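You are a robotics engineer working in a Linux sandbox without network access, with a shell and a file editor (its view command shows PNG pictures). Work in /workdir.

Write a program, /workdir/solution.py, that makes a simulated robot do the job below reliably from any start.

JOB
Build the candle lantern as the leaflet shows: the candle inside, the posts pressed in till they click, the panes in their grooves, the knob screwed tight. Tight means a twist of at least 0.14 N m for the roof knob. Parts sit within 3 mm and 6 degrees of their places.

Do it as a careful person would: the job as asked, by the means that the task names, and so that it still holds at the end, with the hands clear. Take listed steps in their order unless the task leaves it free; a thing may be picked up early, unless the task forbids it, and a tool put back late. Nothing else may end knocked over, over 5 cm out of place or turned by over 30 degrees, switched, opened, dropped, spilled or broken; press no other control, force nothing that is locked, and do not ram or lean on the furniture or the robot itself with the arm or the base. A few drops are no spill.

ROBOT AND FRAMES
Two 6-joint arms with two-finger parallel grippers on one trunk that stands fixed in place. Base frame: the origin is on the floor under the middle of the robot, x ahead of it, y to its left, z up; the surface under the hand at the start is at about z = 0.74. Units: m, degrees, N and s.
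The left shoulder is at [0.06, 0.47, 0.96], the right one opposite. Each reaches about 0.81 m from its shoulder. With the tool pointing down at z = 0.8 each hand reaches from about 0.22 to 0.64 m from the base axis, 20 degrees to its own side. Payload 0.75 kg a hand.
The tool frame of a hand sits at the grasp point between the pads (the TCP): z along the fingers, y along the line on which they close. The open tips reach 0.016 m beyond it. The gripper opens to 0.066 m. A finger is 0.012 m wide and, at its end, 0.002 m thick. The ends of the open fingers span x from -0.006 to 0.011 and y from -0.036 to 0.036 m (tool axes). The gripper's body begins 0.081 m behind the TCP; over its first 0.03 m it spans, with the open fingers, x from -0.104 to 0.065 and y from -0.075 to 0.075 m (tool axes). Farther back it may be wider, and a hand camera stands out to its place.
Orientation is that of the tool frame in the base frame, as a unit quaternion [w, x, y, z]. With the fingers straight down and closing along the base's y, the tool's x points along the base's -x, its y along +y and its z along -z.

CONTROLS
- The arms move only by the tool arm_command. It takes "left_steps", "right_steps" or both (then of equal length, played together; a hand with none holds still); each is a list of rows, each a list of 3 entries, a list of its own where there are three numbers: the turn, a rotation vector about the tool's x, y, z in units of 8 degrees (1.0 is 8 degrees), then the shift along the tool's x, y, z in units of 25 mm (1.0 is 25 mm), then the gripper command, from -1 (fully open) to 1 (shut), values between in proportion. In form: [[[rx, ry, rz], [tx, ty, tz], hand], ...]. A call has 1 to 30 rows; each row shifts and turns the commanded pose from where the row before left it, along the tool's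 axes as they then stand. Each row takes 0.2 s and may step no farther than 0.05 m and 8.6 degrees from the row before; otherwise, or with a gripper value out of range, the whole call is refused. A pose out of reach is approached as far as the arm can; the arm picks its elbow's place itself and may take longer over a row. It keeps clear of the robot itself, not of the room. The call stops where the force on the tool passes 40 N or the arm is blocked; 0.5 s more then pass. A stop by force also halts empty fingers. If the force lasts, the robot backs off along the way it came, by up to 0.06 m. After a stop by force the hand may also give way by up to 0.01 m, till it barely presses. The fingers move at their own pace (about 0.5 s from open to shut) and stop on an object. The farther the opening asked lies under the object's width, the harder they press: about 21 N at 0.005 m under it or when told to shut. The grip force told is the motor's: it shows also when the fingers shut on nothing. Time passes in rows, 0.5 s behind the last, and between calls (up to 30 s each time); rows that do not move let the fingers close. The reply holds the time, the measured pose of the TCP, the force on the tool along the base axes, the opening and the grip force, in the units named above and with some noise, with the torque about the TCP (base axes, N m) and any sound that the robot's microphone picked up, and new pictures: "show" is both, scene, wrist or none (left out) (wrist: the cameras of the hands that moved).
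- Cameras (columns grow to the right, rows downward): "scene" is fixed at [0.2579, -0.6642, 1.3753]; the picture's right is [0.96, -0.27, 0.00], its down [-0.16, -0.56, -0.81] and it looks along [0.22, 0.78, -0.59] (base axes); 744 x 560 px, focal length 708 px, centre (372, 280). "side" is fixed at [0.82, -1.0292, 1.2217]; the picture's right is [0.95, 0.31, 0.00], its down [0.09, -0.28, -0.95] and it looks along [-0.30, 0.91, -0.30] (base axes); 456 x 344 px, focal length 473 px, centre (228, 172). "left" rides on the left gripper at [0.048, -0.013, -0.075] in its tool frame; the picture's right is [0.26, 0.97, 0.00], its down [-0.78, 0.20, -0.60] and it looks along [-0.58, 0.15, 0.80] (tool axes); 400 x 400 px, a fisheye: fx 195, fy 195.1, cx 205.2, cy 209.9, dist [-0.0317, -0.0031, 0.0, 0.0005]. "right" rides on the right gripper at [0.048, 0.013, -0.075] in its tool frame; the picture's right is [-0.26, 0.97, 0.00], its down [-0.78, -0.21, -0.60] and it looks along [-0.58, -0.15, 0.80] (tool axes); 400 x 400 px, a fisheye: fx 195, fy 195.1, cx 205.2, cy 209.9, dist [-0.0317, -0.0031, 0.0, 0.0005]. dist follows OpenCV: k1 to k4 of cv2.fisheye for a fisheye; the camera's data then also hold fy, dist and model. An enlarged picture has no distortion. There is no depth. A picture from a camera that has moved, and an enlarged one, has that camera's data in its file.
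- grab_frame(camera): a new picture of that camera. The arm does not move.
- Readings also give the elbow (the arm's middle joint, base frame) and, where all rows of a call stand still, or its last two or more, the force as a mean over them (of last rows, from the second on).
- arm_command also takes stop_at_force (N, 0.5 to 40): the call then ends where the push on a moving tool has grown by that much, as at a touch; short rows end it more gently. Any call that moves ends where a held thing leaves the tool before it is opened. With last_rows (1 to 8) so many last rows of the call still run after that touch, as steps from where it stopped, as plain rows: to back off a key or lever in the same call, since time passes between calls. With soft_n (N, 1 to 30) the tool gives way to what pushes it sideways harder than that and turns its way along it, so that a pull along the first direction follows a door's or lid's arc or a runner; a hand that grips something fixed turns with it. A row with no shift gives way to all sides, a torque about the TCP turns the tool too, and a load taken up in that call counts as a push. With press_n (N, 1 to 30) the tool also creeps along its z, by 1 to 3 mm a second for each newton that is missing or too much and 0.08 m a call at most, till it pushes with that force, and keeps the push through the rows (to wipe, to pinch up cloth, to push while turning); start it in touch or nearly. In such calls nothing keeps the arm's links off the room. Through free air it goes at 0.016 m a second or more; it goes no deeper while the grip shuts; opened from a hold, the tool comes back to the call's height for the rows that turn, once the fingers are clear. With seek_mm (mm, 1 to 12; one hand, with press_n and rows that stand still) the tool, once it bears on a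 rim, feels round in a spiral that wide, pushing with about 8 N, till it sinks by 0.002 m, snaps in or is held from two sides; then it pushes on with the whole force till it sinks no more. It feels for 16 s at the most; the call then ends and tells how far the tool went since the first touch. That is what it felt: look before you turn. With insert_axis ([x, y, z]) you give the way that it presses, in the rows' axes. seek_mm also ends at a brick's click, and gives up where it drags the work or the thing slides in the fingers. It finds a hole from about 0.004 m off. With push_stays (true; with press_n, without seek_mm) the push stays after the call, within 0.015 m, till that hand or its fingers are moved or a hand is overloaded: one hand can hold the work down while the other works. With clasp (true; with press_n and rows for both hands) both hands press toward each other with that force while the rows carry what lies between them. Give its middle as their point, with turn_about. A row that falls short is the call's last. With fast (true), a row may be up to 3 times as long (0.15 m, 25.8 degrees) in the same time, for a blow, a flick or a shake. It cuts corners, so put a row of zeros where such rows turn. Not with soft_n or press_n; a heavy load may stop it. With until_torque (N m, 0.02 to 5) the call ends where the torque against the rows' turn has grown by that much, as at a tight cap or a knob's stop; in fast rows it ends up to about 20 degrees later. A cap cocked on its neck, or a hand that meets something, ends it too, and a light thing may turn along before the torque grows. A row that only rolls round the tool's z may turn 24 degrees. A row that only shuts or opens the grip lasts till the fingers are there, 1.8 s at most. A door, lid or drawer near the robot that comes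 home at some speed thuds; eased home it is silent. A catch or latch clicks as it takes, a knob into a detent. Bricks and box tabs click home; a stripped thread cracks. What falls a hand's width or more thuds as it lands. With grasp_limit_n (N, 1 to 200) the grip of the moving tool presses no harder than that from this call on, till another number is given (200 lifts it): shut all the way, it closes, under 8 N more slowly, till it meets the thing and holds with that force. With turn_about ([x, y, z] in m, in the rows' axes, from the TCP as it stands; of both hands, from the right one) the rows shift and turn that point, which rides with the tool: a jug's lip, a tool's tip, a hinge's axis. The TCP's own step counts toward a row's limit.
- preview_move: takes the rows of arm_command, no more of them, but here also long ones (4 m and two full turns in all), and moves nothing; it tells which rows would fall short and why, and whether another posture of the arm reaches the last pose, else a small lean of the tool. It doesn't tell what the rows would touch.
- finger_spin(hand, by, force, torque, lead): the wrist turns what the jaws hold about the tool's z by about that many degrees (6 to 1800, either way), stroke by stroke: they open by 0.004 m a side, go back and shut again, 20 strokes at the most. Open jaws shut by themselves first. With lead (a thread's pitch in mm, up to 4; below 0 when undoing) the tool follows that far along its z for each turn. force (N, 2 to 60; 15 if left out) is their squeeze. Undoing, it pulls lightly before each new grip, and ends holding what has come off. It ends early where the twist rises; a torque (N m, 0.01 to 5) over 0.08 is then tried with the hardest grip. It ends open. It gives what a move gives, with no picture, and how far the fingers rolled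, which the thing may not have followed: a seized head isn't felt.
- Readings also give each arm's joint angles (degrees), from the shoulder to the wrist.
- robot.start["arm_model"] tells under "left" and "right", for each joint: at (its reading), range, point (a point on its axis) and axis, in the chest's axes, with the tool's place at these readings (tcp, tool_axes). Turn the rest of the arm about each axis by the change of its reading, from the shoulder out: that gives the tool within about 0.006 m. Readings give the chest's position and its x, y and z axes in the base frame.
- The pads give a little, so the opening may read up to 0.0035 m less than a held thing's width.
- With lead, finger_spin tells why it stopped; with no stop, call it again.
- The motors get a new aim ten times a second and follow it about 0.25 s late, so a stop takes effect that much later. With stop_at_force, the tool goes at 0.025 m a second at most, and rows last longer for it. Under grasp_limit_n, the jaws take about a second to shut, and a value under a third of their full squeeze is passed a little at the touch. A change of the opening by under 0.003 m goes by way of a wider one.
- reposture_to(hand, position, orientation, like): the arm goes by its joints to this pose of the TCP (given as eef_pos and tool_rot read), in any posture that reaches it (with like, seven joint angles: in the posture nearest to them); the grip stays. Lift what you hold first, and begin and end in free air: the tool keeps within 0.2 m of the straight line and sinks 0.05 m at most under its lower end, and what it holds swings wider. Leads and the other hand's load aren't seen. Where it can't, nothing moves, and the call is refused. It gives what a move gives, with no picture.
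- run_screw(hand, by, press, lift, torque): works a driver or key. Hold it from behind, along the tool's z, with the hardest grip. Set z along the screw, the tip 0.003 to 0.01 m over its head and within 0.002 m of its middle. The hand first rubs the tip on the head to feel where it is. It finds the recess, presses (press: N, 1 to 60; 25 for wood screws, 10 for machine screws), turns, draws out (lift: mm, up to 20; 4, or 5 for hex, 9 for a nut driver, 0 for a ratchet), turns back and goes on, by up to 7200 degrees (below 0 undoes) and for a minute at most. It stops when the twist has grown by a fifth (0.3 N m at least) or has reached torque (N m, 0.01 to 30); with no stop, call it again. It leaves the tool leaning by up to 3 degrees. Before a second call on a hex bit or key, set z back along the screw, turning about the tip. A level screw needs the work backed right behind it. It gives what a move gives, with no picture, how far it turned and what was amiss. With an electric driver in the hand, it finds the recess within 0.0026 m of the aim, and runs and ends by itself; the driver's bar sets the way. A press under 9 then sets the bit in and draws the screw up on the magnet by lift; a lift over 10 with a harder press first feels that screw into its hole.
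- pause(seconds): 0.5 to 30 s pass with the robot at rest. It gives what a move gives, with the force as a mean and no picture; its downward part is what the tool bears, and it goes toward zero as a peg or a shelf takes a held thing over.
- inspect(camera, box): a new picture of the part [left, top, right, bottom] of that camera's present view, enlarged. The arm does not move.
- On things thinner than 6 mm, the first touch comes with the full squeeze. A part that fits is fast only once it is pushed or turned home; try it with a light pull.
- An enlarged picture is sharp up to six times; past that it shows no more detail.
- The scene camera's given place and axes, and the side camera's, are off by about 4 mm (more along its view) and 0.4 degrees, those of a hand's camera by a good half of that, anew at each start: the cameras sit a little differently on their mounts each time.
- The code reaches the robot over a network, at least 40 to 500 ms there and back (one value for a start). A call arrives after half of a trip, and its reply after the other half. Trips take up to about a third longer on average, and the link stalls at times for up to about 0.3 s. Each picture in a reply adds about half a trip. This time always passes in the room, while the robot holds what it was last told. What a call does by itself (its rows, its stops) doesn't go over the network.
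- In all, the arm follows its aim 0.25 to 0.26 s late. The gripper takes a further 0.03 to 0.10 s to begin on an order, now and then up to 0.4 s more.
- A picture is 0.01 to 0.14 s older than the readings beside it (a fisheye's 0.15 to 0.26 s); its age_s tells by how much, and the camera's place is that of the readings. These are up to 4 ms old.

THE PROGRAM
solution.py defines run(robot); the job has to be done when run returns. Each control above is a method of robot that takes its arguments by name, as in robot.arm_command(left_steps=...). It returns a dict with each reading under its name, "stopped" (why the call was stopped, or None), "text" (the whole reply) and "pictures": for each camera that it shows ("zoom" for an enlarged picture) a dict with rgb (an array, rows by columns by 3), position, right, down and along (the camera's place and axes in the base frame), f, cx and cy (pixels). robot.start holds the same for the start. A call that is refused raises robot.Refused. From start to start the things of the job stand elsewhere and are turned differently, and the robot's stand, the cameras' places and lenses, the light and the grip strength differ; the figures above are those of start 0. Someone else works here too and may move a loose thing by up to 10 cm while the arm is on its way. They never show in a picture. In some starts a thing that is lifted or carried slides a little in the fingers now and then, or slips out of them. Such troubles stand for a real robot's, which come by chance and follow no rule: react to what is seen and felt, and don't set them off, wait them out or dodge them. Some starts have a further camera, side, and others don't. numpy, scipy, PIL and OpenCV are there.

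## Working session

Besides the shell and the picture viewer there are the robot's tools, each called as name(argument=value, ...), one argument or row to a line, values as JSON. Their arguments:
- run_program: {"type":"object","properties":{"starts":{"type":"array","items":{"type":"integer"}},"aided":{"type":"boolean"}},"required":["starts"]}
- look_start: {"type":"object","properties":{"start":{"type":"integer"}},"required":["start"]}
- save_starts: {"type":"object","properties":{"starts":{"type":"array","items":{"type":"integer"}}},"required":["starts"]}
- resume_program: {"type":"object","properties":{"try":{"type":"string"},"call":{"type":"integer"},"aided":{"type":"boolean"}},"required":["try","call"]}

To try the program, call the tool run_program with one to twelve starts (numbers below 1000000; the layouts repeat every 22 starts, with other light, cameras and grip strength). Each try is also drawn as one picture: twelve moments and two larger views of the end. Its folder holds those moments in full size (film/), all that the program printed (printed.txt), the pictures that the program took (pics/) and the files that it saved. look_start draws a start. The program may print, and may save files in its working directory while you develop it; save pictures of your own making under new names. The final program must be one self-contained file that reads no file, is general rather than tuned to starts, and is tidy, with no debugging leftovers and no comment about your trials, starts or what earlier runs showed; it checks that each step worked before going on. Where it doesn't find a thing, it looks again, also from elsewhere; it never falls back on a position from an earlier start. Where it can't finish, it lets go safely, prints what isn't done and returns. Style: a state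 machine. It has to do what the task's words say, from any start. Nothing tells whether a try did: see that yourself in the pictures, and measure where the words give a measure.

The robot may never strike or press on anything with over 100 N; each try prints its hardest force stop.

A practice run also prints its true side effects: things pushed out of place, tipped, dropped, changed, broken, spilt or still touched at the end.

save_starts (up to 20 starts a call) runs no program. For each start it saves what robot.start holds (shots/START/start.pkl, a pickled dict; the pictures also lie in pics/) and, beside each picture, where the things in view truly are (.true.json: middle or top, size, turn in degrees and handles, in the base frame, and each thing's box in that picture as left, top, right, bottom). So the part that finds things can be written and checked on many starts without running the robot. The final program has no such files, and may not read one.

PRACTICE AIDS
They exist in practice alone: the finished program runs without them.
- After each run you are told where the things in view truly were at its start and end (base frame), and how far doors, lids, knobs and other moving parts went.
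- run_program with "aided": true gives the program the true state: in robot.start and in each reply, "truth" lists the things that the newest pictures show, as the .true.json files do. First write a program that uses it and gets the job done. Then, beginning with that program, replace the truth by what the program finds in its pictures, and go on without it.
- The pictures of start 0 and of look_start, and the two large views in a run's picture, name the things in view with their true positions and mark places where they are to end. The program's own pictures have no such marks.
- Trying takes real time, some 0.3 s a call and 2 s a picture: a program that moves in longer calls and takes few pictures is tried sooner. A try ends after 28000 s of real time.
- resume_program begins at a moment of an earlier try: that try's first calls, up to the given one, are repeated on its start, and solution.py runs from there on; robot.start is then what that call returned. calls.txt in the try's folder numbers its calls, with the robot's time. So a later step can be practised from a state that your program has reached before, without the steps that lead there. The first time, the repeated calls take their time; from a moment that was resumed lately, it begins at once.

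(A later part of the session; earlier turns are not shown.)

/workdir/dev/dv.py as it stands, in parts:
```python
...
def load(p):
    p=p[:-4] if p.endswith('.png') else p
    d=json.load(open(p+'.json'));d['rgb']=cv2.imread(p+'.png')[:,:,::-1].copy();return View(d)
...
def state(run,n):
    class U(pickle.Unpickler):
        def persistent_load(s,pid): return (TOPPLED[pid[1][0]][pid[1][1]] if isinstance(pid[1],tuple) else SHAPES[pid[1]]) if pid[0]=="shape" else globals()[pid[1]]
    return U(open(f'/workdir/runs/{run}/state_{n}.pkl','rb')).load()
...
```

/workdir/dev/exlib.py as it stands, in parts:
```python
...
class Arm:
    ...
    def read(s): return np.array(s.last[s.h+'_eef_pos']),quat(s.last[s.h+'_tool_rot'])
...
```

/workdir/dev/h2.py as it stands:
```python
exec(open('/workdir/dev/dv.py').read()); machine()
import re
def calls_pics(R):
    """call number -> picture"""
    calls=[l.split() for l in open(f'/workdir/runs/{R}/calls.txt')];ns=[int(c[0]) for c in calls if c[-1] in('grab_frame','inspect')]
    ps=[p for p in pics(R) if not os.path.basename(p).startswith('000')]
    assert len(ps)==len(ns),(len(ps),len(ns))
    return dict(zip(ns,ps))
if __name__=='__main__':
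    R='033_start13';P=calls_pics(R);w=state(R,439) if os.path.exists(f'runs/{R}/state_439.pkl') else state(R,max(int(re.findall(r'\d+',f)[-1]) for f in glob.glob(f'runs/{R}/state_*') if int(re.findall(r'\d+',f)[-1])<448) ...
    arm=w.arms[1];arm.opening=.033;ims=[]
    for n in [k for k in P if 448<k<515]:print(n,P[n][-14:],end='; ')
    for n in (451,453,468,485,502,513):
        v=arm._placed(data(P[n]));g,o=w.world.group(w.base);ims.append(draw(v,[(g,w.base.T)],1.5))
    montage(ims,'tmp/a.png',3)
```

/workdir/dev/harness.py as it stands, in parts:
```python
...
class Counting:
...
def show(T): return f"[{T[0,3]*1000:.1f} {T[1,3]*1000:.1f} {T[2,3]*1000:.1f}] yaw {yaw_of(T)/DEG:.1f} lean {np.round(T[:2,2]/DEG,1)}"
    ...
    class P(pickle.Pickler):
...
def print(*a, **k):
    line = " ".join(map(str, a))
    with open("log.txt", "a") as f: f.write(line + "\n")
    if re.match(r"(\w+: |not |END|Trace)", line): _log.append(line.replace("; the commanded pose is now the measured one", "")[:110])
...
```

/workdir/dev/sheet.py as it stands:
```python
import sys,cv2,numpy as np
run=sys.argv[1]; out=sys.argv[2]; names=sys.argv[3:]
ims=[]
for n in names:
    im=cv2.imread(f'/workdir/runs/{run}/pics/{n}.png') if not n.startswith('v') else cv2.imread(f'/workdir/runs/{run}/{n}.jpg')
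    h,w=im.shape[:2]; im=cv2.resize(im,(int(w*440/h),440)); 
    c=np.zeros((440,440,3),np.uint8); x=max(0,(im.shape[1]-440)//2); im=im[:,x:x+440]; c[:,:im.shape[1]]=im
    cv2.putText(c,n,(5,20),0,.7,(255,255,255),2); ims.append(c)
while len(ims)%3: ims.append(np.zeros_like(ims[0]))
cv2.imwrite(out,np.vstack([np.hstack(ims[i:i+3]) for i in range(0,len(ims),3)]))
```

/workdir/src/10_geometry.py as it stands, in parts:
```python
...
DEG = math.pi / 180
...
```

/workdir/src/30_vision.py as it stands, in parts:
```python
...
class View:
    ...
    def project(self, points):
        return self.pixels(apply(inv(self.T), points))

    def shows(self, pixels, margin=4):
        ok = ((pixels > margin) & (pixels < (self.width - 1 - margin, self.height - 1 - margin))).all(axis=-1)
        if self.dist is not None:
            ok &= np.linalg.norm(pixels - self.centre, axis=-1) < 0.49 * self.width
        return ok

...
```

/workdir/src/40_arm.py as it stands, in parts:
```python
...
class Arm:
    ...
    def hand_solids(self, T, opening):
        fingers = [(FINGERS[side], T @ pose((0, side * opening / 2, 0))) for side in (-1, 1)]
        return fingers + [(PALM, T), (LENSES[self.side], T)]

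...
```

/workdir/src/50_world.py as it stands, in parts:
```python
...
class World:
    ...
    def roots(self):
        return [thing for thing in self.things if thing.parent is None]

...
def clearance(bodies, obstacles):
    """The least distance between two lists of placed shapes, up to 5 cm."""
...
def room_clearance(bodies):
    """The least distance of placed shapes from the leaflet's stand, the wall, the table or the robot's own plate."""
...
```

```bash
cd /workdir; sed -n 252,345p runs/048_start233/log.txt | grep -v "^  review\|  other" | cut -c1-150
```

```text
== state 255 decide t=606.6 cpu=103
-- fetch #255 t=606.6
  plan pane seat 0.66 left [435.9 258.8 820.0] yaw 0.0 lean [0. 0.] -> [399.2 32.4 838.0] yaw 0.0 lean [0. 0.]
  track pane rack 0.91 0.56 201 [0.43 0.23 0.19] [-0.02  0.    0.11]
    settle 2 [-0.6  0.2 -0.3] [-29. -51.  87.   0.  54.  57.] [ 0.02  1.2  -0.52  0.6  -0.12 -0.2 ] [ 0.3  0.1 -0.6]
  pinch pane miss [-0.6  0.2 -0.3] opening 2.0
  hold 1.0 0.66 69 [ 0.98 -0.7   0.21] [-0.1   0.   -0.01] 2.0
-- carry #263 t=621.4
-- align #265 t=630.6
  track base 0.88 0.56 1428 [-0.13 -0.8   0.18] [-0.1  -0.13  0.19]
  hold 0.88 0.61 153 [0.84 0.02 0.2 ] [ 0.   -0.25  0.05] 2.0
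    settle 2 [-1.   0.6 -3.1] [-52. -33.  28.  -0.  95. -61.] [-0.04  1.98 -0.41  0.65  0.07  0.2 ] [ 3.5 -4.9  2. ]
    settle 3 [-1.1  0.4 -0.1] [-52. -33.  29.  -0.  95. -61.] [-0.01  1.98 -0.42  0.63  0.    0.26] [-1.9  2.1 -2.6]
  track base 0.87 0.57 1274 [0.11 0.27 0.65] [-0.09 -0.1  -0.01]
  hold 0.74 0.48 139 [ 0.17 -0.13  0.71] [-1.08  0.47 -0.07] 2.0
   slid? 0.84 0.62 [ 2.48  0.69 -2.53] [-0.27  0.02 -0.03]
    settle 2 [ 0.   0.6 -0.2] [-52. -33.  30.  -0.  93. -61.] [-0.03  2.01 -0.52  0.59 -0.02  0.24] [ 11.2 -12.4   2.4]
    settle 3 [ 0.4 -0.4  1.7] [-52. -33.  30.  -0.  93. -61.] [-0.02  2.1  -0.43  0.57 -0.06  0.19] [ 0.8 -1.1 -2.4]
    settle 4 [-1.  -0.3 -5.5] [-52. -33.  29.   0.  94. -61.] [-0.02  1.88 -0.57  0.63  0.07  0.2 ] [ 3.8 -4.8  1.8]
    settle 5 [ 1.2 -1.5  0.7] [-52. -33.  30.  -0.  94. -61.] [-0.02  1.9  -0.52  0.63  0.17  0.2 ] [-8.  10.8 -6. ]
    settle 6 [-0.5  1.   0.4] [-52. -33.  30.  -0.  93. -61.] [-0.02  1.92 -0.55  0.63  0.11  0.21] [ 1.  -2.6 -0.9]
  aligned 2.21 [-0.52  0.98  0.36] off [ -0.36   1.05 107.64] [ 0.2   0.09 -0.02]
  track base 0.85 0.57 1247 [-0.03 -0.01  0.56] [-0.09 -0.16  0.06]
  hold 0.73 0.49 161 [-0.15 -0.37 -0.81] [ 0.55 -0.29  0.1 ] 2.0
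   slid? 0.86 0.61 [-3.05 -0.52 -0.42] [ 0.38 -7.28  0.46]
    settle 2 [-1.   0.6 -0.2] [-50. -28.  21.  -6. 101. -60.] [ 0.04  1.56 -0.7   0.65  0.19  0.17] [ 12.5 -13.9   8.4]
    settle 3 [ 0.1 -0.3 -0.3] [-50. -28.  20.  -6. 102. -60.] [ 0.03  1.55 -0.71  0.69  0.23  0.11] [ 8.1 -7.4  6.5]
  aligned 12.22 [ 0.07 -0.31 -0.28] off [  0.02  -0.32 108.28] [-0.17  0.06  0.13]
  track base 0.86 0.51 962 [0.08 0.06 0.59] [-0.05 -0.13  0.02]
  hold 0.82 0.56 100 [ 0.28 -0.08 -0.1 ] [-0.03  0.14  0.25] 2.0
    settle 2 [ 0.2  0.  -1.6] [-50. -28.  20.  -6. 102. -60.] [ 0.03  1.52 -0.79  0.62  0.29  0.23] [-11.4  13.3  -4.4]
  aligned 0.55 [ 0.22  0.05 -1.62] off [  0.22   0.01 109.62] [-0.04  0.03 -0.25]
-- insert #287 t=659.5
  lower 91.0 push None: [ -7.83  -0.23 102.23] [1.24 0.74 0.4 ] [1.7 1.9 7.8] 2.0
  lower 91.0 push 3: [-13.64  -4.46  94.9 ] [0.43 0.57 2.07] [ 3.2  1.1 10.9] 2.0
  track base 0.85 0.54 1164 [-0.02 -0.04  0.64] [-0.14 -0.01 -0.13]
  hold 0.64 0.42 102 [-0.01 -0.91 -0.08] [0.27 0.14 0.43] 2.0
   slid? 0.88 0.53 [ 0.25 -0.54  4.9 ] [ 0.24 21.95 -0.5 ]
  entered [13.32 -2.38 95.42] [  1.22 -21.23   2.91]
  lower 51.0 push None: [-17.35  -0.97  75.42] [1.9  2.   0.28] [ 4.9  0.7 21.1] 1.8
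retry: pane 1
-- align #293 t=675.0
  track base 0.88 0.63 1683 [-0.1   0.2   0.45] [-0.01 -0.12 -0.02]
  hold 0.35 0.28 296 [-1.15  1.07  0.62] [-0.34 -0.45 -0.22] 1.8
   slid? 0.97 0.62 [-11.84   0.49  -2.03] [-0.32 37.08  0.15]
    settle 2 [-0.1 -3.5  2.5] [ -69.  -44.   67.   56.   68. -101.] [ 0.06  1.44  0.47  0.48 -0.22 -0.36] [-1.5  2.1 -2.3]
    settle 3 [-0.7 -1.1  0. ] [ -69.  -44.   66.   56.   68. -100.] [ 0.08  1.43  0.51  0.54 -0.19 -0.34] [-0.6  2.4 -1. ]
  track base 0.89 0.69 974 [-0.54  0.33  0.28] [-0.   -0.01 -0.16]
  hold 0.97 0.66 212 [-0.1  -0.23  0.27] [ 0.02 -0.04  0.02] 1.8
    settle 2 [-0.6  0.5 -0.5] [ -69.  -44.   67.   56.   68. -101.] [ 0.09  1.49  0.52  0.58 -0.41 -0.38] [ 0.5 -2.2 -1.4]
    settle 3 [-0.3  0.5 -0.3] [ -69.  -44.   67.   56.   67. -101.] [ 0.11  1.46  0.52  0.59 -0.47 -0.38] [ 1.4 -1.3 -1. ]
    settle 4 [-0.2  0.3 -0.3] [ -69.  -44.   67.   56.   68. -101.] [ 0.12  1.44  0.53  0.58 -0.51 -0.4 ] [-0.2 -1.4 -2. ]
  aligned 1.13 [-0.25  0.31 -0.27] off [ -0.2    0.35 108.27] [ 0.21 -0.04 -0.06]
-- insert #304 t=693.4
  lower 91.0 push None: [-0.11  0.57 91.35] [0.02 0.1  0.04] [ 1.9 -5.3 -0.9] 1.8
  track base 0.88 0.66 932 [0.37 0.08 0.07] [ 0.03 -0.01  0.14]
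  hold 0.95 0.67 170 [-0.24 -0.07  0.11] [-0.06  0.04  0.13] 1.8
  entered [ 0.5   0.35 91.55] [-0.12  0.02 -0.11]
  lower 51.0 push None: [ 0.68  1.11 51.79] [-0.12  0.06 -0.11] [-0.8 -0.9 -0.7] 1.8
   #309 arm_command: stopped in row 11 (left hand): the force on the tool passed its limit at 40 N (the readings are from after the stop); the command
insert: the left arm stopped in row 11 (left hand): the force on the tool passed its limit at 40 N (the readings are from after the stop); the command
== state 309 recover t=702.8 cpu=108
-- carry #321 t=730.9
-- align #325 t=749.9
  track base 0.89 0.66 862 [-0.96  0.74  0.31] [ 0.02 -0.04 -0.01]
  hold 0.96 0.67 215 [ 0.74 -0.15  0.3 ] [-0.07  0.53  0.39] 1.8
    settle 2 [-0.  -0.2 -0.4] [ -69.  -45.   67.   58.   67. -102.] [-0.05 -0.51  1.11 -0.12 -0.51 -0.26] [-2.9  7.3 -1.6]
  track base 0.9 0.67 984 [ 0.27 -0.14  0.37] [ 0.01 -0.04  0.09]
  hold 0.97 0.67 212 [ 0.12 -0.32  0.21] [-0.12  0.4   0.35] 1.8
    settle 2 [-0.9  0.9  0.4] [ -69.  -44.   67.   57.   67. -102.] [-0.07 -0.41  1.01 -0.09 -0.54 -0.42] [ 2.1 -6.4 -1.3]
    settle 3 [0.1 0.8 1.4] [ -69.  -44.   67.   57.   67. -101.] [-0.07 -0.35  0.99 -0.11 -0.58 -0.45] [ 0.6 -0.8 -2.7]
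    settle 4 [-0.6  0.4  0.6] [ -69.  -44.   67.   57.   67. -102.] [-0.07 -0.3   0.95 -0.08 -0.57 -0.49] [ 2.9 -7.  -1.7]
    settle 5 [-0.1  0.3  0.8] [ -69.  -44.   67.   57.   67. -101.] [-0.07 -0.26  0.94 -0.07 -0.58 -0.49] [ 0.8 -2.  -1.9]
  aligned 0.12 [-0.11  0.27  0.76] off [ -0.06   0.28 107.24] [-0.04  0.01 -0.  ]
-- insert #336 t=763.6
  lower 91.0 push None: [-0.62  0.54 91.62] [0.07 0.23 0.2 ] [ 1.5 -3.5 -2. ] 1.8
  track base 0.89 0.66 931 [-0.08 -0.06  0.18] [ 0.01 -0.01 -0.  ]
  hold 0.96 0.68 177 [ 0.64 -0.17  0.09] [-0.06  0.42  0.41] 1.8
  entered [-0.28  0.33 91.28] [0.07 0.22 0.13]
  lower 51.0 push None: [ 0.18  0.72 53.61] [-0.26  0.08  0.03] [-1.8 -0.1  0.5] 1.8
   #341 arm_command: stopped in row 12 (left hand): the force on the tool passed its limit at 40 N (the readings are from after the stop); the command
insert: the left arm stopped in row 12 (left hand): the force on the tool passed its limit at 40 N (the readings are from after the stop); the command
== state 341 recover t=773.4 cpu=109
```

```bash
cd /workdir; python3 dev/sheet.py 048_start241 tmp/a.jpg 092_right 095_right 101_right 108_zoom 118_right 122_right
```

```text
(no output)
```

View /workdir/tmp/a.jpg

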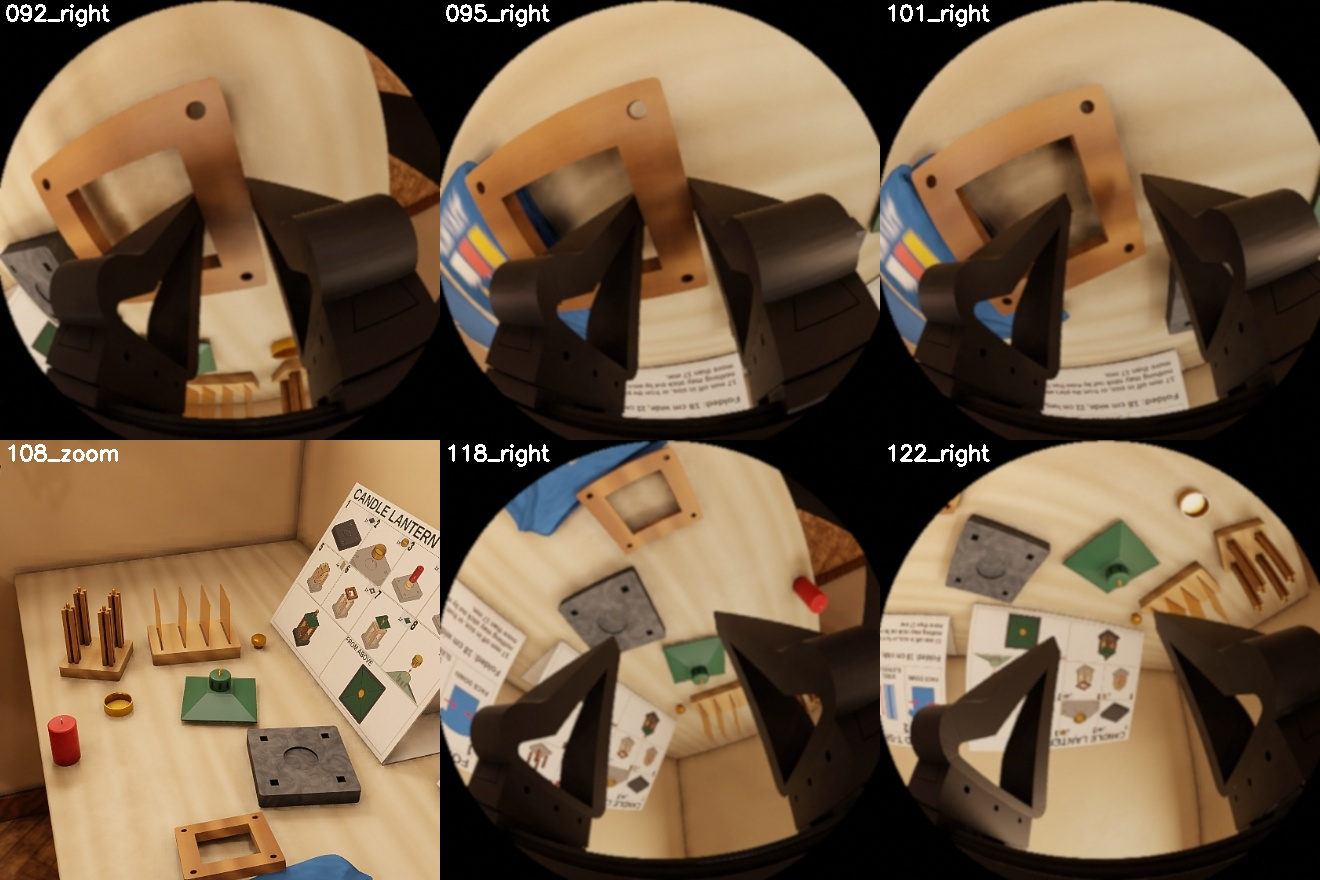

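```bash
cd /workdir; ls runs/048_start241/pics | grep scene | tr '\n' ' '; python3 - <<'E'
import cv2,numpy as np,glob
fs=sorted(glob.glob('/workdir/runs/048_start241/pics/*scene.png'))
gs=sorted(glob.glob('/workdir/runs/048_start240/pics/*scene.png'))
a=[cv2.resize(cv2.imread(f),(620,467)) for f in (fs[0],fs[2],fs[-1],gs[1])]
cv2.imwrite('/workdir/tmp/a.jpg',np.vstack([np.hstack(a[:2]),np.hstack(a[2:])]))
E
```

```text
000_scene.json 000_scene.png 001_scene.json 001_scene.png 007_scene.json 007_scene.png 107_scene.json 107_scene.png 512_scene.json 512_scene.png 534_scene.json 534_scene.png 557_scene.json 557_scene.png 579_scene.json 579_scene.png 601_scene.json 601_scene.png 623_scene.json 623_scene.png 
```

View /workdir/tmp/a.jpg

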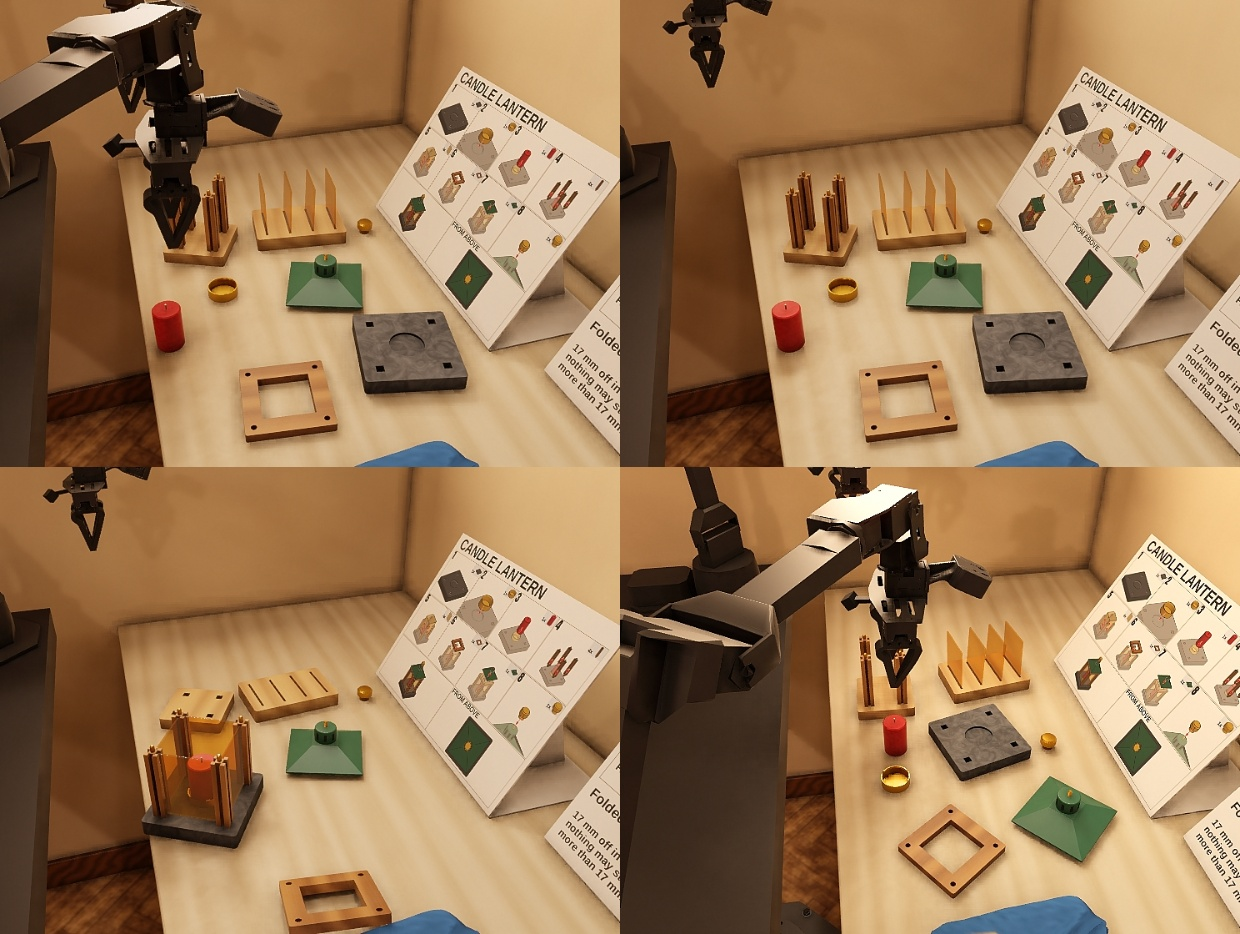

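```bash
cd /workdir; cat > dev/b1.py <<'E'
exec(open('/workdir/dev/dv.py').read())
seen={}
for d in sorted(glob.glob('runs/04[368]_start*')):
    n=int(d.split('start')[1])%22
    if n in seen: continue
    seen[n]=d
xs=np.arange(0.2,0.8,0.005);ys=np.arange(-0.45,-0.1,0.005)
G_=np.array([(x,y,0.74) for x in xs for y in ys])
for n,d in sorted(seen.items()):
    out=[]
    for z in (0.74,0.77):
        v=load(d+'/pics/000_scene.png');P=G_.copy();P[:,2]=z;px=v.project(P);ok=v.shows(px,1);c=v.rgb[np.rint(px[ok,1]).astype(int),np.rint(px[ok,0]).astype(int)].astype(float)
        b=P[ok][c[:,2]>c[:,0]*1.3+10]
        out.append((b[:,0].min().round(2),b[:,0].max().round(2),b[:,1].max().round(3)) if len(b) else None)
    print(n,out)
E
python3 dev/b1.py | sed 's/np.float64//g'
```

```text
0 [((0.44), (0.59), (-0.285)), ((0.42), (0.57), (-0.3))]
1 [((0.34), (0.52), (-0.275)), ((0.35), (0.52), (-0.29))]
2 [((0.35), (0.57), (-0.295)), ((0.36), (0.57), (-0.31))]
3 [((0.37), (0.6), (-0.24)), ((0.36), (0.58), (-0.24))]
4 [((0.36), (0.58), (-0.31)), ((0.35), (0.56), (-0.31))]
5 [((0.46), (0.58), (-0.29)), ((0.46), (0.56), (-0.305))]
6 [((0.36), (0.56), (-0.295)), ((0.36), (0.56), (-0.305))]
7 [((0.36), (0.57), (-0.285)), ((0.36), (0.56), (-0.305))]
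8 [((0.35), (0.56), (-0.285)), ((0.36), (0.56), (-0.305))]
9 [None, None]
10 [((0.35), (0.59), (-0.31)), ((0.37), (0.6), (-0.275))]
11 [((0.36), (0.58), (-0.3)), ((0.35), (0.57), (-0.305))]
12 [((0.37), (0.59), (-0.28)), ((0.37), (0.57), (-0.3))]
13 [((0.29), (0.8), (-0.16)), ((0.31), (0.8), (-0.165))]
14 [((0.34), (0.57), (-0.31)), ((0.35), (0.58), (-0.28))]
15 [((0.47), (0.64), (-0.29)), ((0.46), (0.62), (-0.305))]
16 [((0.36), (0.56), (-0.285)), ((0.36), (0.55), (-0.295))]
17 [((0.35), (0.52), (-0.295)), ((0.36), (0.52), (-0.31))]
18 [((0.33), (0.57), (-0.3)), ((0.35), (0.58), (-0.3))]
19 [((0.35), (0.59), (-0.32)), ((0.37), (0.59), (-0.29))]
20 [((0.35), (0.58), (-0.32)), ((0.36), (0.58), (-0.295))]
21 [((0.39), (0.62), (-0.22)), ((0.4), (0.63), (-0.245))]
```

```bash
cd /workdir; sed -n 356,560p runs/048_start233/log.txt | grep -v "^  review\|  other\|settle\|track base" | cut -c1-130
```

```text
  aligned 0.13 [ 0.17  0.17 -0.43] off [  0.2    0.15 108.43] [0.05 0.13 0.14]
-- insert #368 t=837.3
  lower 91.0 push None: [ 0.02 -0.19 90.69] [ 0.01  0.25 -0.21] [-1.4  0.8 -1.1] 2.1
  hold 0.95 0.68 173 [ 1.2  -0.2   0.11] [-0.07  0.57  0.45] 2.1
  entered [-0.32 -0.1  90.81] [ 0.05  0.42 -0.12]
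  lower 51.0 push None: [ 0.11  1.08 52.24] [-0.    0.36 -0.22] [ 1.6 -4.1 -0.7] 2.1
   #373 arm_command: heard: pop
  lower 2.0 push None: [-6.95  5.59 32.91] [ 0.21  2.8  -1.4 ] [-9.3 13.4 22.4] 2.1
retry: pane 2
-- align #374 t=851.6
  hold 0.97 0.66 215 [ 0.95 -0.48  0.13] [-0.06  0.82  0.57] 1.9
  hold 0.96 0.68 215 [ 1.16 -0.61  0.14] [-0.18  0.8   0.6 ] 1.9
  aligned 0.11 [-0.27  0.02 -0.64] off [ -0.21   1.26 108.64] [ 0.03  0.16 -0.05]
-- insert #381 t=858.2
  lower 91.0 push None: [-0.86  1.14 90.51] [-0.12  0.29 -0.1 ] [ 2.2 -4.  -1.9] 1.9
  hold 0.93 0.66 161 [ 1.52 -0.02  0.  ] [-0.12  0.62  0.53] 1.9
  entered [ 0.09  0.48 90.32] [-0.02  0.47 -0.79]
  lower 51.0 push None: [-0.85 -0.16 50.73] [-0.06  0.05  0.24] [ 1.  -3.1 -0.8] 1.9
  lower 2.0 push None: [-8.36  4.94 31.16] [-0.02  2.26 -1.  ] [-9.  14.6 21.1] 1.8
retry: pane 3
-- align #387 t=872.7
  hold 0.97 0.68 215 [ 1.55 -0.47 -0.02] [0.01 1.11 0.76] 2.1
  hold 0.98 0.66 215 [ 1.82 -0.5  -0.1 ] [-0.12  1.12  0.82] 2.1
  aligned 0.11 [-0.26 -0.09 -1.85] off [ -1.13  -0.89 109.85] [0.01 0.13 0.21]
-- insert #392 t=875.3
  lower 91.0 push None: [-1.2 -0.2 90.2] [0.16 0.09 0.01] [ 3.7 -9.6 -0.3] 2.1
  hold 0.96 0.67 172 [ 2.16 -0.17 -0.12] [-0.07  0.79  0.62] 2.1
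  entered [-0.38 -0.07 89.96] [ 0.35  0.41 -0.64]
  lower 51.0 push None: [-0.85  0.02 51.69] [ 0.38  0.2  -0.28] [-0.9  2.6 -2. ] 2.1
  lower 2.0 push None: [-7.86  4.25 30.89] [ 0.36  2.3  -1.1 ] [-8.3 12.  23.5] 1.9
retry: pane 4
-- align #398 t=890.7
  hold 0.94 0.65 215 [ 1.88 -0.68  0.04] [-0.1   1.15  0.78] 2.0
  hold 0.97 0.67 214 [ 1.74 -0.57 -0.18] [0.12 1.12 0.85] 2.0
  aligned 0.22 [ 0.06  0.   -0.74] off [  1.26   0.02 108.74] [ 0.07 -0.16 -0.35]
-- insert #405 t=897.3
  lower 91.0 push None: [ -2.36   1.68 100.37] [ 0.07  0.84 -0.71] [ 1.3 -3.   5.6] 2.0
  lower 91.0 push 3: [-4.4   0.67 98.47] [0.68 0.84 0.27] [ 2.8 -2.9 10.2] 2.0
retry: pane 5
-- align #408 t=904.9
  hold 0.44 0.48 210 [0.16 0.74 0.21] [0.92 0.53 0.24] 2.0
   slid? 0.96 0.67 [28.95  0.91 20.41] [ -0.85 -76.57  -0.3 ]
  hold 0.96 0.61 198 [1.07 0.32 0.22] [ 0.05  0.43 -0.33] 2.0
  aligned 2.91 [ 26.46 -23.5    7.55] off [ 22.24 -25.97 100.45] [0.56 0.24 0.25]
align: the pane does not come to rest over its place
== state 419 recover t=931.4 cpu=113
-- carry #430 t=955.7
   #432 arm_command: left hand out of reach, approached as far as the arm can: row 18 (row 18: joint 5 at its end (1 is at the sho
-- align #433 t=972.7
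  track pane rack 0.95 0.54 163 [0.29 0.76 0.16] [ 0.   -0.01  0.16]
  hold 0.88 0.63 202 [-0.47 -0.69  0.12] [-0.07  0.68 -0.37] 2.0
  track pane rack 0.89 0.53 209 [0.79 0.14 0.29] [-0.01 -0.01  0.17]
  hold 0.81 0.62 200 [ 0.48 -1.4   0.41] [-0.01  0.72 -0.44] 2.0
  aligned 0.77 [-0.23  0.36 -0.97] off [-0.37 -0.21 24.97] [0.02 0.41 0.  ]
-- insert #440 t=980.0
  lower 0.0 push None: [0.07 0.31 0.64] [ 0.13 -0.01 -0.14] [-2.3  2.5 -2.4] 2.0
  lower 0.0 push 5: [-0.84 -0.81 -0.5 ] [-0.31  0.26  0.01] [ 2.2 -1.8  2.4] 2.0
-- release #442 t=986.4
  track pane rack 0.93 0.55 162 [-0.38 -0.67  0.12] [-0.02 -0.    0.2 ]
  seated 0.97 128 [ 0.15 -1.33  1.65] [-1.71  0.24  0.61] match 0.62
== state 446 decide t=993.1 cpu=114
-- fetch #446 t=993.1
  plan pane seat 0.64 left [435.1 259.5 820.0] yaw -85.8 lean [ 0.7 -9.9] -> [400.1 30.4 838.0] yaw 7.5 lean [9.9 1.3]
  track pane rack 0.92 0.57 261 [-0.38  0.17  0.32] [-0.03  0.   -0.32]
  pinch pane miss [ 0.6  0.4 -0.3] opening 1.6
  hold 0.52 0.33 121 [ 1.81 -0.12  0.  ] [-0.12  0.81 -0.02] 1.6
   slid? 0.97 0.67 [ 9.07 -1.56  7.05] [  0.54 -16.33   0.21]
-- carry #455 t=1009.5
-- align #457 t=1019.3
  hold 0.59 0.43 148 [0.88 1.14 1.56] [-0.52  0.81 -0.14] 1.6
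   slid? 0.85 0.58 [-3.39  2.26 -5.55] [-0.72  6.35 -0.6 ]
  hold 0.76 0.42 157 [ 0.53 -0.35 -0.15] [-0.09  0.15 -0.1 ] 1.6
   slid? 0.92 0.6 [ 4.82  0.48 16.37] [-0.34 -4.45  0.32]
  aligned 1.5 [ 1.59  0.98 -0.04] off [  1.71   0.76 108.04] [ 0.64  0.07 -0.1 ]
  hold 0.98 0.6 163 [-0.06  0.35 -0.17] [ 0.05  0.41 -0.02] 1.6
  aligned 0.64 [-0.03 -0.27  0.36] off [ -0.07  -0.26 107.64] [0.39 0.37 0.08]
-- insert #477 t=1048.4
  lower 91.0 push None: [-1.74  3.49 95.99] [ 0.87  0.57 -0.25] [-0.7  0.7 -0.2] 1.6
  hold 0.97 0.62 163 [-0.51  0.38 -0.28] [ 0.03  0.63 -0.1 ] 1.6
  entered [-1.57  3.64 96.12] [ 0.85  0.35 -0.14]
   #481 arm_command: heard: snap
  lower 51.0 push None: [-5.12 10.37 73.62] [ 2.07  1.42 -0.12] [-9.5 11.9  8.8] 1.6
retry: pane 1
-- align #482 t=1058.1
  hold 0.97 0.62 165 [-0.1   0.44 -0.31] [ 0.02  0.4  -0.07] 1.6
  hold 0.89 0.61 164 [ 0.09  0.11 -0.53] [ 0.1   0.47 -0.09] 1.6
  aligned 0.44 [-0.26 -0.32 -0.18] off [ -0.3   -0.28 108.18] [ 0.34  0.55 -0.04]
-- insert #490 t=1066.5
  lower 91.0 push None: [ -3.64   6.26 103.  ] [ 1.65  1.04 -0.46] [-0.2 -0.2  0.1] 1.6
  lower 91.0 push 3: [-1.18  3.16 86.6 ] [ 0.07 -0.    0.06] [-4.5  5.  -0.6] 1.6
  hold 0.98 0.63 163 [ 0.06  0.2  -0.08] [-0.04  0.48  0.05] 1.6
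  entered [-1.44  3.38 86.16] [-0.06 -0.01 -0.1 ]
  lower 51.0 push None: [-5.91 10.61 57.21] [ 1.14  0.6  -0.42] [ 11.9 -14.7   1.5] 1.6
  lower 2.0 push None: [-7.67 15.47 15.39] [ 1.62  0.8  -0.65] [-12.6  15.4  -3.1] 1.6
retry: pane 2
-- align #497 t=1084.3
  hold 0.96 0.64 165 [ 0.3   0.49 -0.34] [ 0.06  0.23 -0.07] 1.6
  hold 0.97 0.62 166 [ 0.08  0.43 -0.33] [ 0.04  0.4  -0.01] 1.6
  aligned 0.33 [  98.31 -113.9    52.31] off [  82.34 -124.78   55.69] [ 7.76  4.93 -1.03]
align: the pane does not come to rest over its place
== state 507 recover t=1099.1 cpu=119
  search base 0.65/0.39 [364.5 106.1 740.1] yaw 69.5 lean [-0. -0.]
  find base [(0.65, None)]
  search post rack 0.66/0.39 [328.2 270.8 740.1] yaw 2.9 lean [ 0. -0.]
  find post rack [(0.66, None)]
-- carry #519 t=1127.4
-- align #522 t=1158.6
  track pane rack 0.9 0.55 366 [0.77 0.41 0.33] [-0.01  0.01  0.13]
  hold 0.89 0.56 168 [-0.81 -0.82 -0.96] [-0.13  0.35  0.06] 2.0
  track pane rack 0.95 0.59 259 [0.11 0.31 0.48] [-0.01  0.   -0.01]
  hold 0.88 0.64 164 [-0.72 -0.98 -0.4 ] [-0.16  0.33  0.09] 2.0
  aligned 0.19 [0.04 0.49 0.11] off [-0.49  0.07 23.89] [-0.06  0.04  0.09]
-- insert #532 t=1170.8
  lower 0.0 push None: [-0.86 -0.92  0.87] [-0.21  0.05  0.  ] [ 0.  -0.1 -2.3] 2.0
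  lower 0.0 push 5: [ 0.77  2.77 -2.08] [ 0.34 -0.21 -0.06] [-1.4  1.5  1.6] 2.0
-- release #534 t=1176.0
  track pane rack 0.89 0.5 207 [ 0.05 -0.18  0.09] [-0.02 -0.    0.03]
  seated 0.7 110 [-0.74  1.44 -0.19] [-2.62 -1.52 -0.73] match 0.41
== state 538 decide t=1181.3 cpu=135
-- fetch #538 t=1181.3
  plan pane seat 0.92 left [434.9 259.2 820.0] yaw 0.0 lean [0. 0.] -> [405.0 88.8 838.0] yaw 0.0 lean [0. 0.]
  track pane rack 0.89 0.54 199 [ 0.1  -0.28  0.15] [-0.02 -0.    0.05]
  pinch pane miss [ 0.2  0.5 -0.5] opening 0.2
fetch: the fingers missed the pane
== state 545 recover t=1193.8 cpu=135
  seek pane 0.24 572 [-0.22  4.93  2.53] [ 1.35 -0.26  1.9 ]
  seek pane 0.3 549 [1.93 6.03 1.5 ] [ 3.65 -1.96 -2.17]
  find pane [(0.27, 'pane rack'), (0.35, 'base')]
== state 565 decide t=1240.0 cpu=137
-- fetch #565 t=1240.0
  plan pane seat 0.92 left [474.9 261.8 820.0] yaw 0.0 lean [0. 0.] -> [405.0 89.1 838.0] yaw 0.0 lean [0. 0.]
```

```bash
cd /workdir; sed -n 462,512p runs/048_start233/log.txt | grep "settle\|#\|aligned\|lower" | cut -c1-170; sed -n 497,509p runs/048_start233/calls.txt
```

```text
    settle 2 [ 0.2 -1.9  4.9] [-49. -26.  15.  -4. 104. -58.] [ 1.45 -0.85  4.56 -1.24 -1.01  1.17] [-3.5  3.7 -4.9]
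    settle 3 [-0.3 -0.5  0.7] [-49. -27.  14.  -4. 104. -58.] [ 1.49 -1.13  5.15 -1.22 -1.32  1.17] [-2.9  3.9 -5.7]
    settle 4 [ 0.5  1.1 -3.1] [-49. -27.  14.  -4. 104. -58.] [ 1.5  -1.65  5.6  -1.4  -1.6   1.11] [-4.9  5.3 -4.8]
    settle 5 [-0.9 -0.5  0.1] [-49. -27.  14.  -4. 104. -58.] [ 1.48 -1.98  6.16 -1.2  -1.94  1.17] [ 7.1 -7.6 -0.1]
    settle 6 [ 1.6  1.  -0. ] [-49. -26.  14.  -4. 104. -58.] [ 1.43 -2.26  6.68 -1.37 -2.2   1.2 ] [ 3.7 -3.6 -1.1]
  aligned 1.5 [ 1.59  0.98 -0.04] off [  1.71   0.76 108.04] [ 0.64  0.07 -0.1 ]
    settle 2 [-0.   0.2 -2.7] [-50. -27.  14.  -4. 104. -58.] [ 1.47 -2.98  7.5  -1.33 -2.63  1.26] [-7.7  9.1 -4.8]
    settle 3 [ 0.5 -0.1  2.9] [-50. -27.  15.  -4. 103. -58.] [ 1.45 -3.12  8.2  -1.32 -3.04  1.24] [ 7.9 -9.5  1.2]
    settle 4 [ 0.6  0.5 -2.1] [-50. -26.  13.  -4. 104. -58.] [ 1.43 -3.49  8.53 -1.4  -3.2   1.25] [-2.9  4.  -3. ]
    settle 5 [-0.  -0.3  0.4] [-50. -26.  14.  -4. 104. -58.] [ 1.42 -3.74  9.01 -1.34 -3.46  1.24] [-6.7  7.4 -4.7]
  aligned 0.64 [-0.03 -0.27  0.36] off [ -0.07  -0.26 107.64] [0.39 0.37 0.08]
-- insert #477 t=1048.4
  lower 91.0 push None: [-1.74  3.49 95.99] [ 0.87  0.57 -0.25] [-0.7  0.7 -0.2] 1.6
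   #481 arm_command: heard: snap
  lower 51.0 push None: [-5.12 10.37 73.62] [ 2.07  1.42 -0.12] [-9.5 11.9  8.8] 1.6
-- align #482 t=1058.1
    settle 2 [ 0.7 -1.3  2.9] [-50. -26.  14.  -4. 104. -58.] [ 1.37 -4.19 10.89 -1.29 -4.26  1.16] [-0.2 -0.1 -4.6]
    settle 3 [ 0.2 -0.8  1.5] [-50. -26.  13.  -4. 105. -58.] [ 1.41 -4.48 11.69 -1.3  -4.61  1.2 ] [-4.3  4.9 -5.9]
  aligned 0.44 [-0.26 -0.32 -0.18] off [ -0.3   -0.28 108.18] [ 0.34  0.55 -0.04]
-- insert #490 t=1066.5
  lower 91.0 push None: [ -3.64   6.26 103.  ] [ 1.65  1.04 -0.46] [-0.2 -0.2  0.1] 1.6
  lower 91.0 push 3: [-1.18  3.16 86.6 ] [ 0.07 -0.    0.06] [-4.5  5.  -0.6] 1.6
  lower 51.0 push None: [-5.91 10.61 57.21] [ 1.14  0.6  -0.42] [ 11.9 -14.7   1.5] 1.6
  lower 2.0 push None: [-7.67 15.47 15.39] [ 1.62  0.8  -0.65] [-12.6  15.4  -3.1] 1.6
-- align #497 t=1084.3
    settle 2 [ 3.9 -4.   4. ] [-50. -32.  24.  -4.  98. -57.] [  1.4  -12.38  29.03  -0.98 -11.7    1.91] [ 5.2 -6.3 -2.4]
    settle 3 [ 8.2 -9.   5.8] [-50. -36.  32.  -4.  94. -58.] [  1.45 -19.76  44.74  -0.92 -18.27   2.24] [-0.1  0.7 -5.6]
    settle 2 [ 33.9 -41.4  19. ] [-50. -50.  60.  -4.  77. -57.] [  1.44 -47.05 100.65  -0.41 -43.55   3.83] [ 0.1  0.2 -6.1]
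    settle 3 [  98.3 -113.9   52.3] [-50. -69.  96.  -4.  56. -54.] [  1.16 -81.83 172.03   0.08 -76.49   6.73] [ 2.2 -6.9 -6.5]
  aligned 0.33 [  98.31 -113.9    52.31] off [  82.34 -124.78   55.69] [ 7.76  4.93 -1.03]
497 1084.3 s arm_command
498 1084.6 s grab_frame
499 1085.0 s inspect
500 1087.0 s arm_command
501 1088.6 s arm_command
502 1090.4 s arm_command
503 1090.6 s grab_frame
504 1091.1 s inspect
505 1093.3 s arm_command
506 1095.5 s arm_command
507 1099.1 s arm_command
508 1100.2 s arm_command
509 1102.9 s arm_command
```

```bash
cd /workdir; python3 - <<'E'
exec(open('/workdir/dev/h2.py').read().split("if __name__")[0])
P=calls_pics('048_start233');L=[os.path.basename(v)[:-4] for k,v in P.items() if 527<k<553];print({k:os.path.basename(v)[:-4] for k,v in P.items() if 527<k<553})
os.system('python3 dev/sheet.py 048_start233 tmp/a.jpg '+' '.join(L[:6]))
E
```

```text
{528: '574_zoom', 538: '585_left', 540: '587_left', 550: '597_scene', 551: '598_zoom'}
```

View /workdir/tmp/a.jpg

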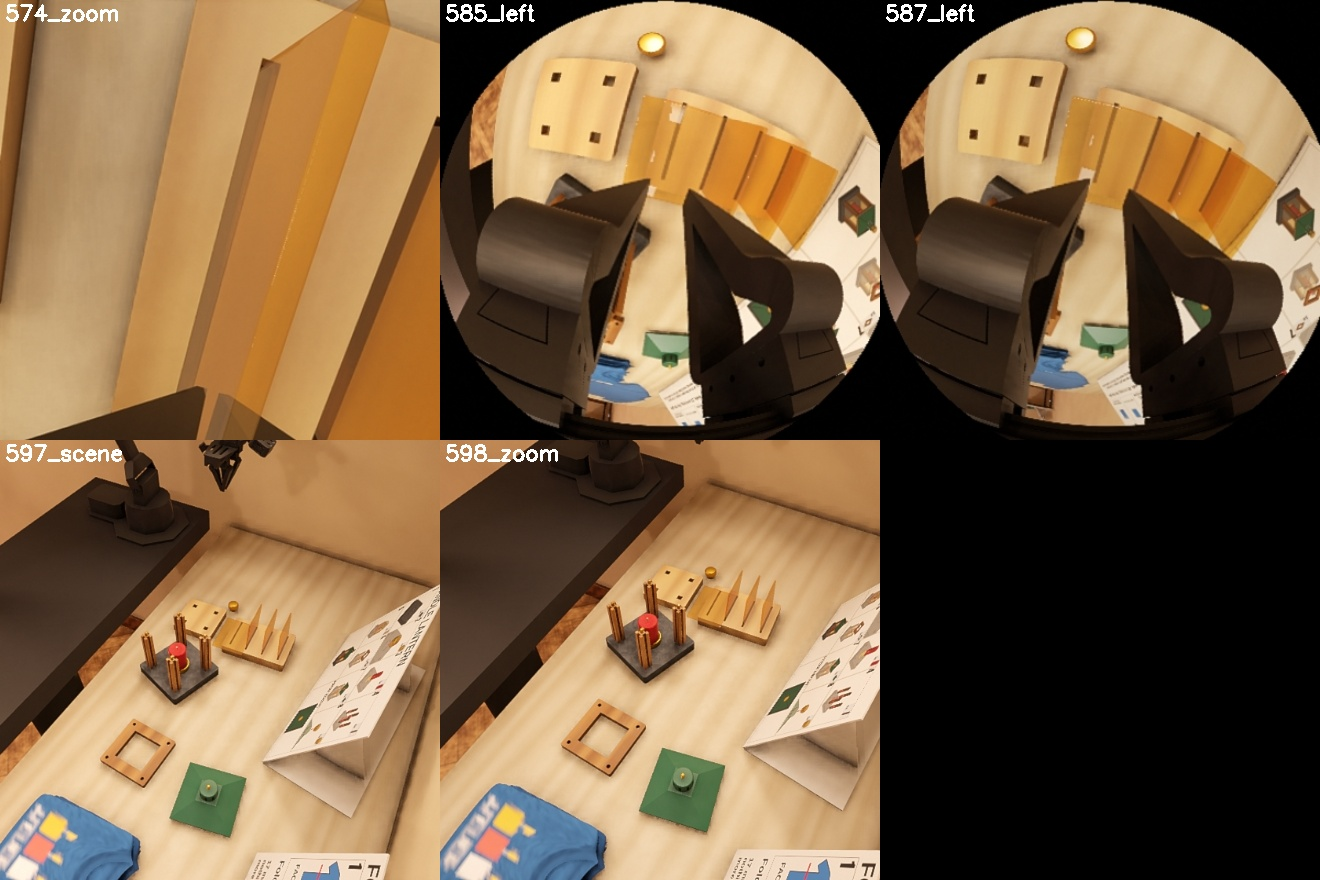

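```bash
cd /workdir; sed -n 26,100p runs/048_start240/log.txt | grep -v "^  review\|  other\|settle" | cut -c1-170
```

```text
  find candle [(0.81, None), (0.45, None), (0.69, None)]
  search socket 0.80/0.38 [342.0 -43.1 740.0] yaw -13.5 lean [-0. -0.]
  seek socket 0.58 2032 [-0.47  0.48 -0.33] [ 2.05  2.1  -2.83]
  find socket [(0.8, None), (0.58, None)]
  search knob 0.67/0.39 [611.1 -3.5 739.7] yaw -0.0 lean [-0.  0.]
  search knob 0.55/0.53 [609.3 -4.3 739.7] yaw 25.5 lean [0. 0.]
  seek knob 0.61 2314 [-0.07 -0.71 -0.77] [-2.13  1.27 -1.61]
  find knob [(0.67, None), (0.55, None), (0.61, None)]
  supports {'base': 0.99, 'frame': 0.97, 'roof': 0.93, 'post rack': 0.91, 'pane rack': 0.92, 'candle': 0.25, 'socket': 0.93, 'knob': 0.86}
left [ 0.5  0.2  0.1 -2.4 -0.1 -3.6 -0.8  0.9  0.6  0.1 -0.3  0.  -1.1  1.9  0.3 -0.1 -0.  -0. ]
right [-0.5 -0.1  0.   0.5  2.7  1.5  2.9 -0.9  0.8  0.   0.  -0.   3.  -1.  -1.6 -0.  -0.  -0.1]
  edge 0.244 0.83 0.29
== state 47 decide t=159.3 cpu=130
-- examine #47 t=159.3
  stance 0 (1.58, -33)
  stance 90 (0.56, -124)
== state 54 decide t=204.3 cpu=131
-- examine #54 t=204.3
   #57 arm_command: stopped in row 16 (right hand): the force on the tool passed its limit at 40 N (the readings are from after the stop); the commanded pose is now the m
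examine: the right arm stopped in row 16 (right hand): the force on the tool passed its limit at 40 N (the readings are from after the stop); the commanded pose is now th
== state 57 recover t=219.0 cpu=131
== state 77 decide t=265.7 cpu=132
-- examine #77 t=265.7
  stance 0 (0.77, 21)
  stance 90 (1.25, 66)
  stance 61 (1.32, -144)
  stance 180 (0.46, 21)
examine: no way found to set the knob upright
== state 83 recover t=275.4 cpu=134
== state 104 decide t=332.8 cpu=135
-- examine #104 t=332.8
  stance 0 (1.37, -148)
  stance 90 (1.25, 18)
  stance 61 (1.18, -116)
  stance 180 (1.1, -148)
== state 110 decide t=342.6 cpu=136
-- fetch #110 t=342.6
  plan candle table 0.84 left [351.9 34.9 779.0] yaw 27.6 lean [8.8 4.6] -> [335.8 280.0 779.0] yaw -112.4 lean [-3.8 -9.2]
  track candle 0.95 0.72 160 [-0.23  0.21 -0.03] [ 0.   -0.    0.02]
  pinch candle miss [-0.3  0.3 -0.7] opening 37.6
  hold 0.96 0.69 131 [ 0.29  1.07 -1.01] [-0.05 -0.09  0.01] 37.6
-- carry #120 t=376.4
-- align #123 t=393.4
  hold 0.89 0.68 131 [ 0.4   0.3  -1.14] [-0.06 -0.3   0.01] 37.6
-- insert #125 t=395.9
  lower 0.0 push 4: [-0.4  -0.13  1.24] [0.24 0.17 0.44] [ 1.9  0.8 14.1] 37.6
-- release #126 t=398.4
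  track candle 0.92 0.69 160 [0.11 0.24 0.05] [-0.  0.  0.]
== state 130 decide t=403.9 cpu=144
-- fetch #130 t=403.9
  plan socket table 1.0 right [341.8 -43.6 764.5] yaw 0.0 lean [0. 0.] -> [299.3 -116.7 764.5] yaw 0.0 lean [0. 0.]
  track socket 0.83 0.68 146 [-1.6   0.55 -0.03] [0.  0.  2.6]
  pinch socket miss [ 0.1 -1.4 -0.4] opening 45.1
  hold 0.87 0.7 137 [ 0.4   0.08 -0.71] [-0.01 -0.17  0.  ] 45.1
-- carry #142 t=437.6
```

```bash
cd /workdir; sed -n 52,60p runs/048_start240/calls.txt; ls runs/048_start240/film; cat > dev/o2.py <<'E'
exec(open('/workdir/dev/h2.py').read().split("if __name__")[0])
R='048_start240';w=state(R,54);w2=state(R,57)
for t in w.world.roots(): print(t.kind,show(t.T))
for a,b in zip(w.arms,w2.arms): print(a.name,show(a.tool),'->',show(b.tool),(b.q/DEG).round(),b.force,(b.friction.sag/DEG).round(2))
P=calls_pics(R);print({k:os.path.basename(v)[:-4] for k,v in P.items() if 47<k<90})
arm=w2.arms[1]
hand=arm.hand_solids(arm.tool,arm.opening)
for k,h in enumerate(hand): print(k,round(room_clearance([h]),4),[(t.kind,round(clearance([h],[(t.shape,t.T)]),3)) for t in w.world.things if clearance([h],[(t.shape,t.T)])<0.03])
E
python3 dev/o2.py
```

```text
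52 204.3 s arm_command
53 204.5 s grab_frame
54 204.9 s inspect
55 210.9 s arm_command
56 215.1 s arm_command
57 219.0 s arm_command
58 220.2 s arm_command
59 221.5 s arm_command
60 224.1 s arm_command
00_0s.png
01_63s.png
02_99s.png
03_153s.png
04_262s.png
05_356s.png
06_552s.png
07_764s.png
08_995s.png
09_1166s.png
10_1362s.png
11_1489s.png
base [493.6 19.0 740.0] yaw 14.4 lean [0. 0.]
frame [404.4 -186.9 740.0] yaw 34.9 lean [0. 0.]
roof [582.5 -161.8 740.0] yaw 41.4 lean [0. 0.]
post rack [349.3 170.5 740.0] yaw -3.0 lean [0. 0.]
pane rack [547.2 198.7 740.0] yaw 97.8 lean [0. 0.]
candle [352.2 35.2 740.0] yaw -33.4 lean [0. 0.]
socket [342.0 -43.3 740.0] yaw -45.1 lean [0. 0.]
knob [611.0 -3.5 740.0] yaw 21.1 lean [0. 0.]
left [353.9 34.0 881.8] yaw -31.7 lean [ 4.9 -2.4] -> [277.5 479.1 1003.5] yaw -8.8 lean [ 0.7 -0.1] [   2. -105.  115.    2.   79.    6.] [-1.2 -0.7  1.1] [ 0.19  0.35 -0.13 -0.18  0.5   0.28]
right [248.3 -692.1 999.6] yaw -95.9 lean [-0.8  2.6] -> [532.8 -70.1 875.2] yaw 46.9 lean [3.6 6.5] [ 40. -15.   9.   2.  87. -37.] [ 8.2  6.8 -1.9] [ 0.05  0.85  0.58  0.66 -0.36 -0.19]
{50: '067_left', 51: '068_zoom', 53: '070_left', 54: '071_zoom', 63: '082_scene', 64: '083_zoom', 66: '085_left', 68: '087_left', 70: '090_left', 73: '093_right', 75: '096_right', 77: '098_right', 79: '100_right', 80: '101_zoom', 82: '103_right', 83: '104_zoom', 89: '112_scene'}
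0 0.042 []
1 0.042 []
2 0.042 []
3 0.042 []
```

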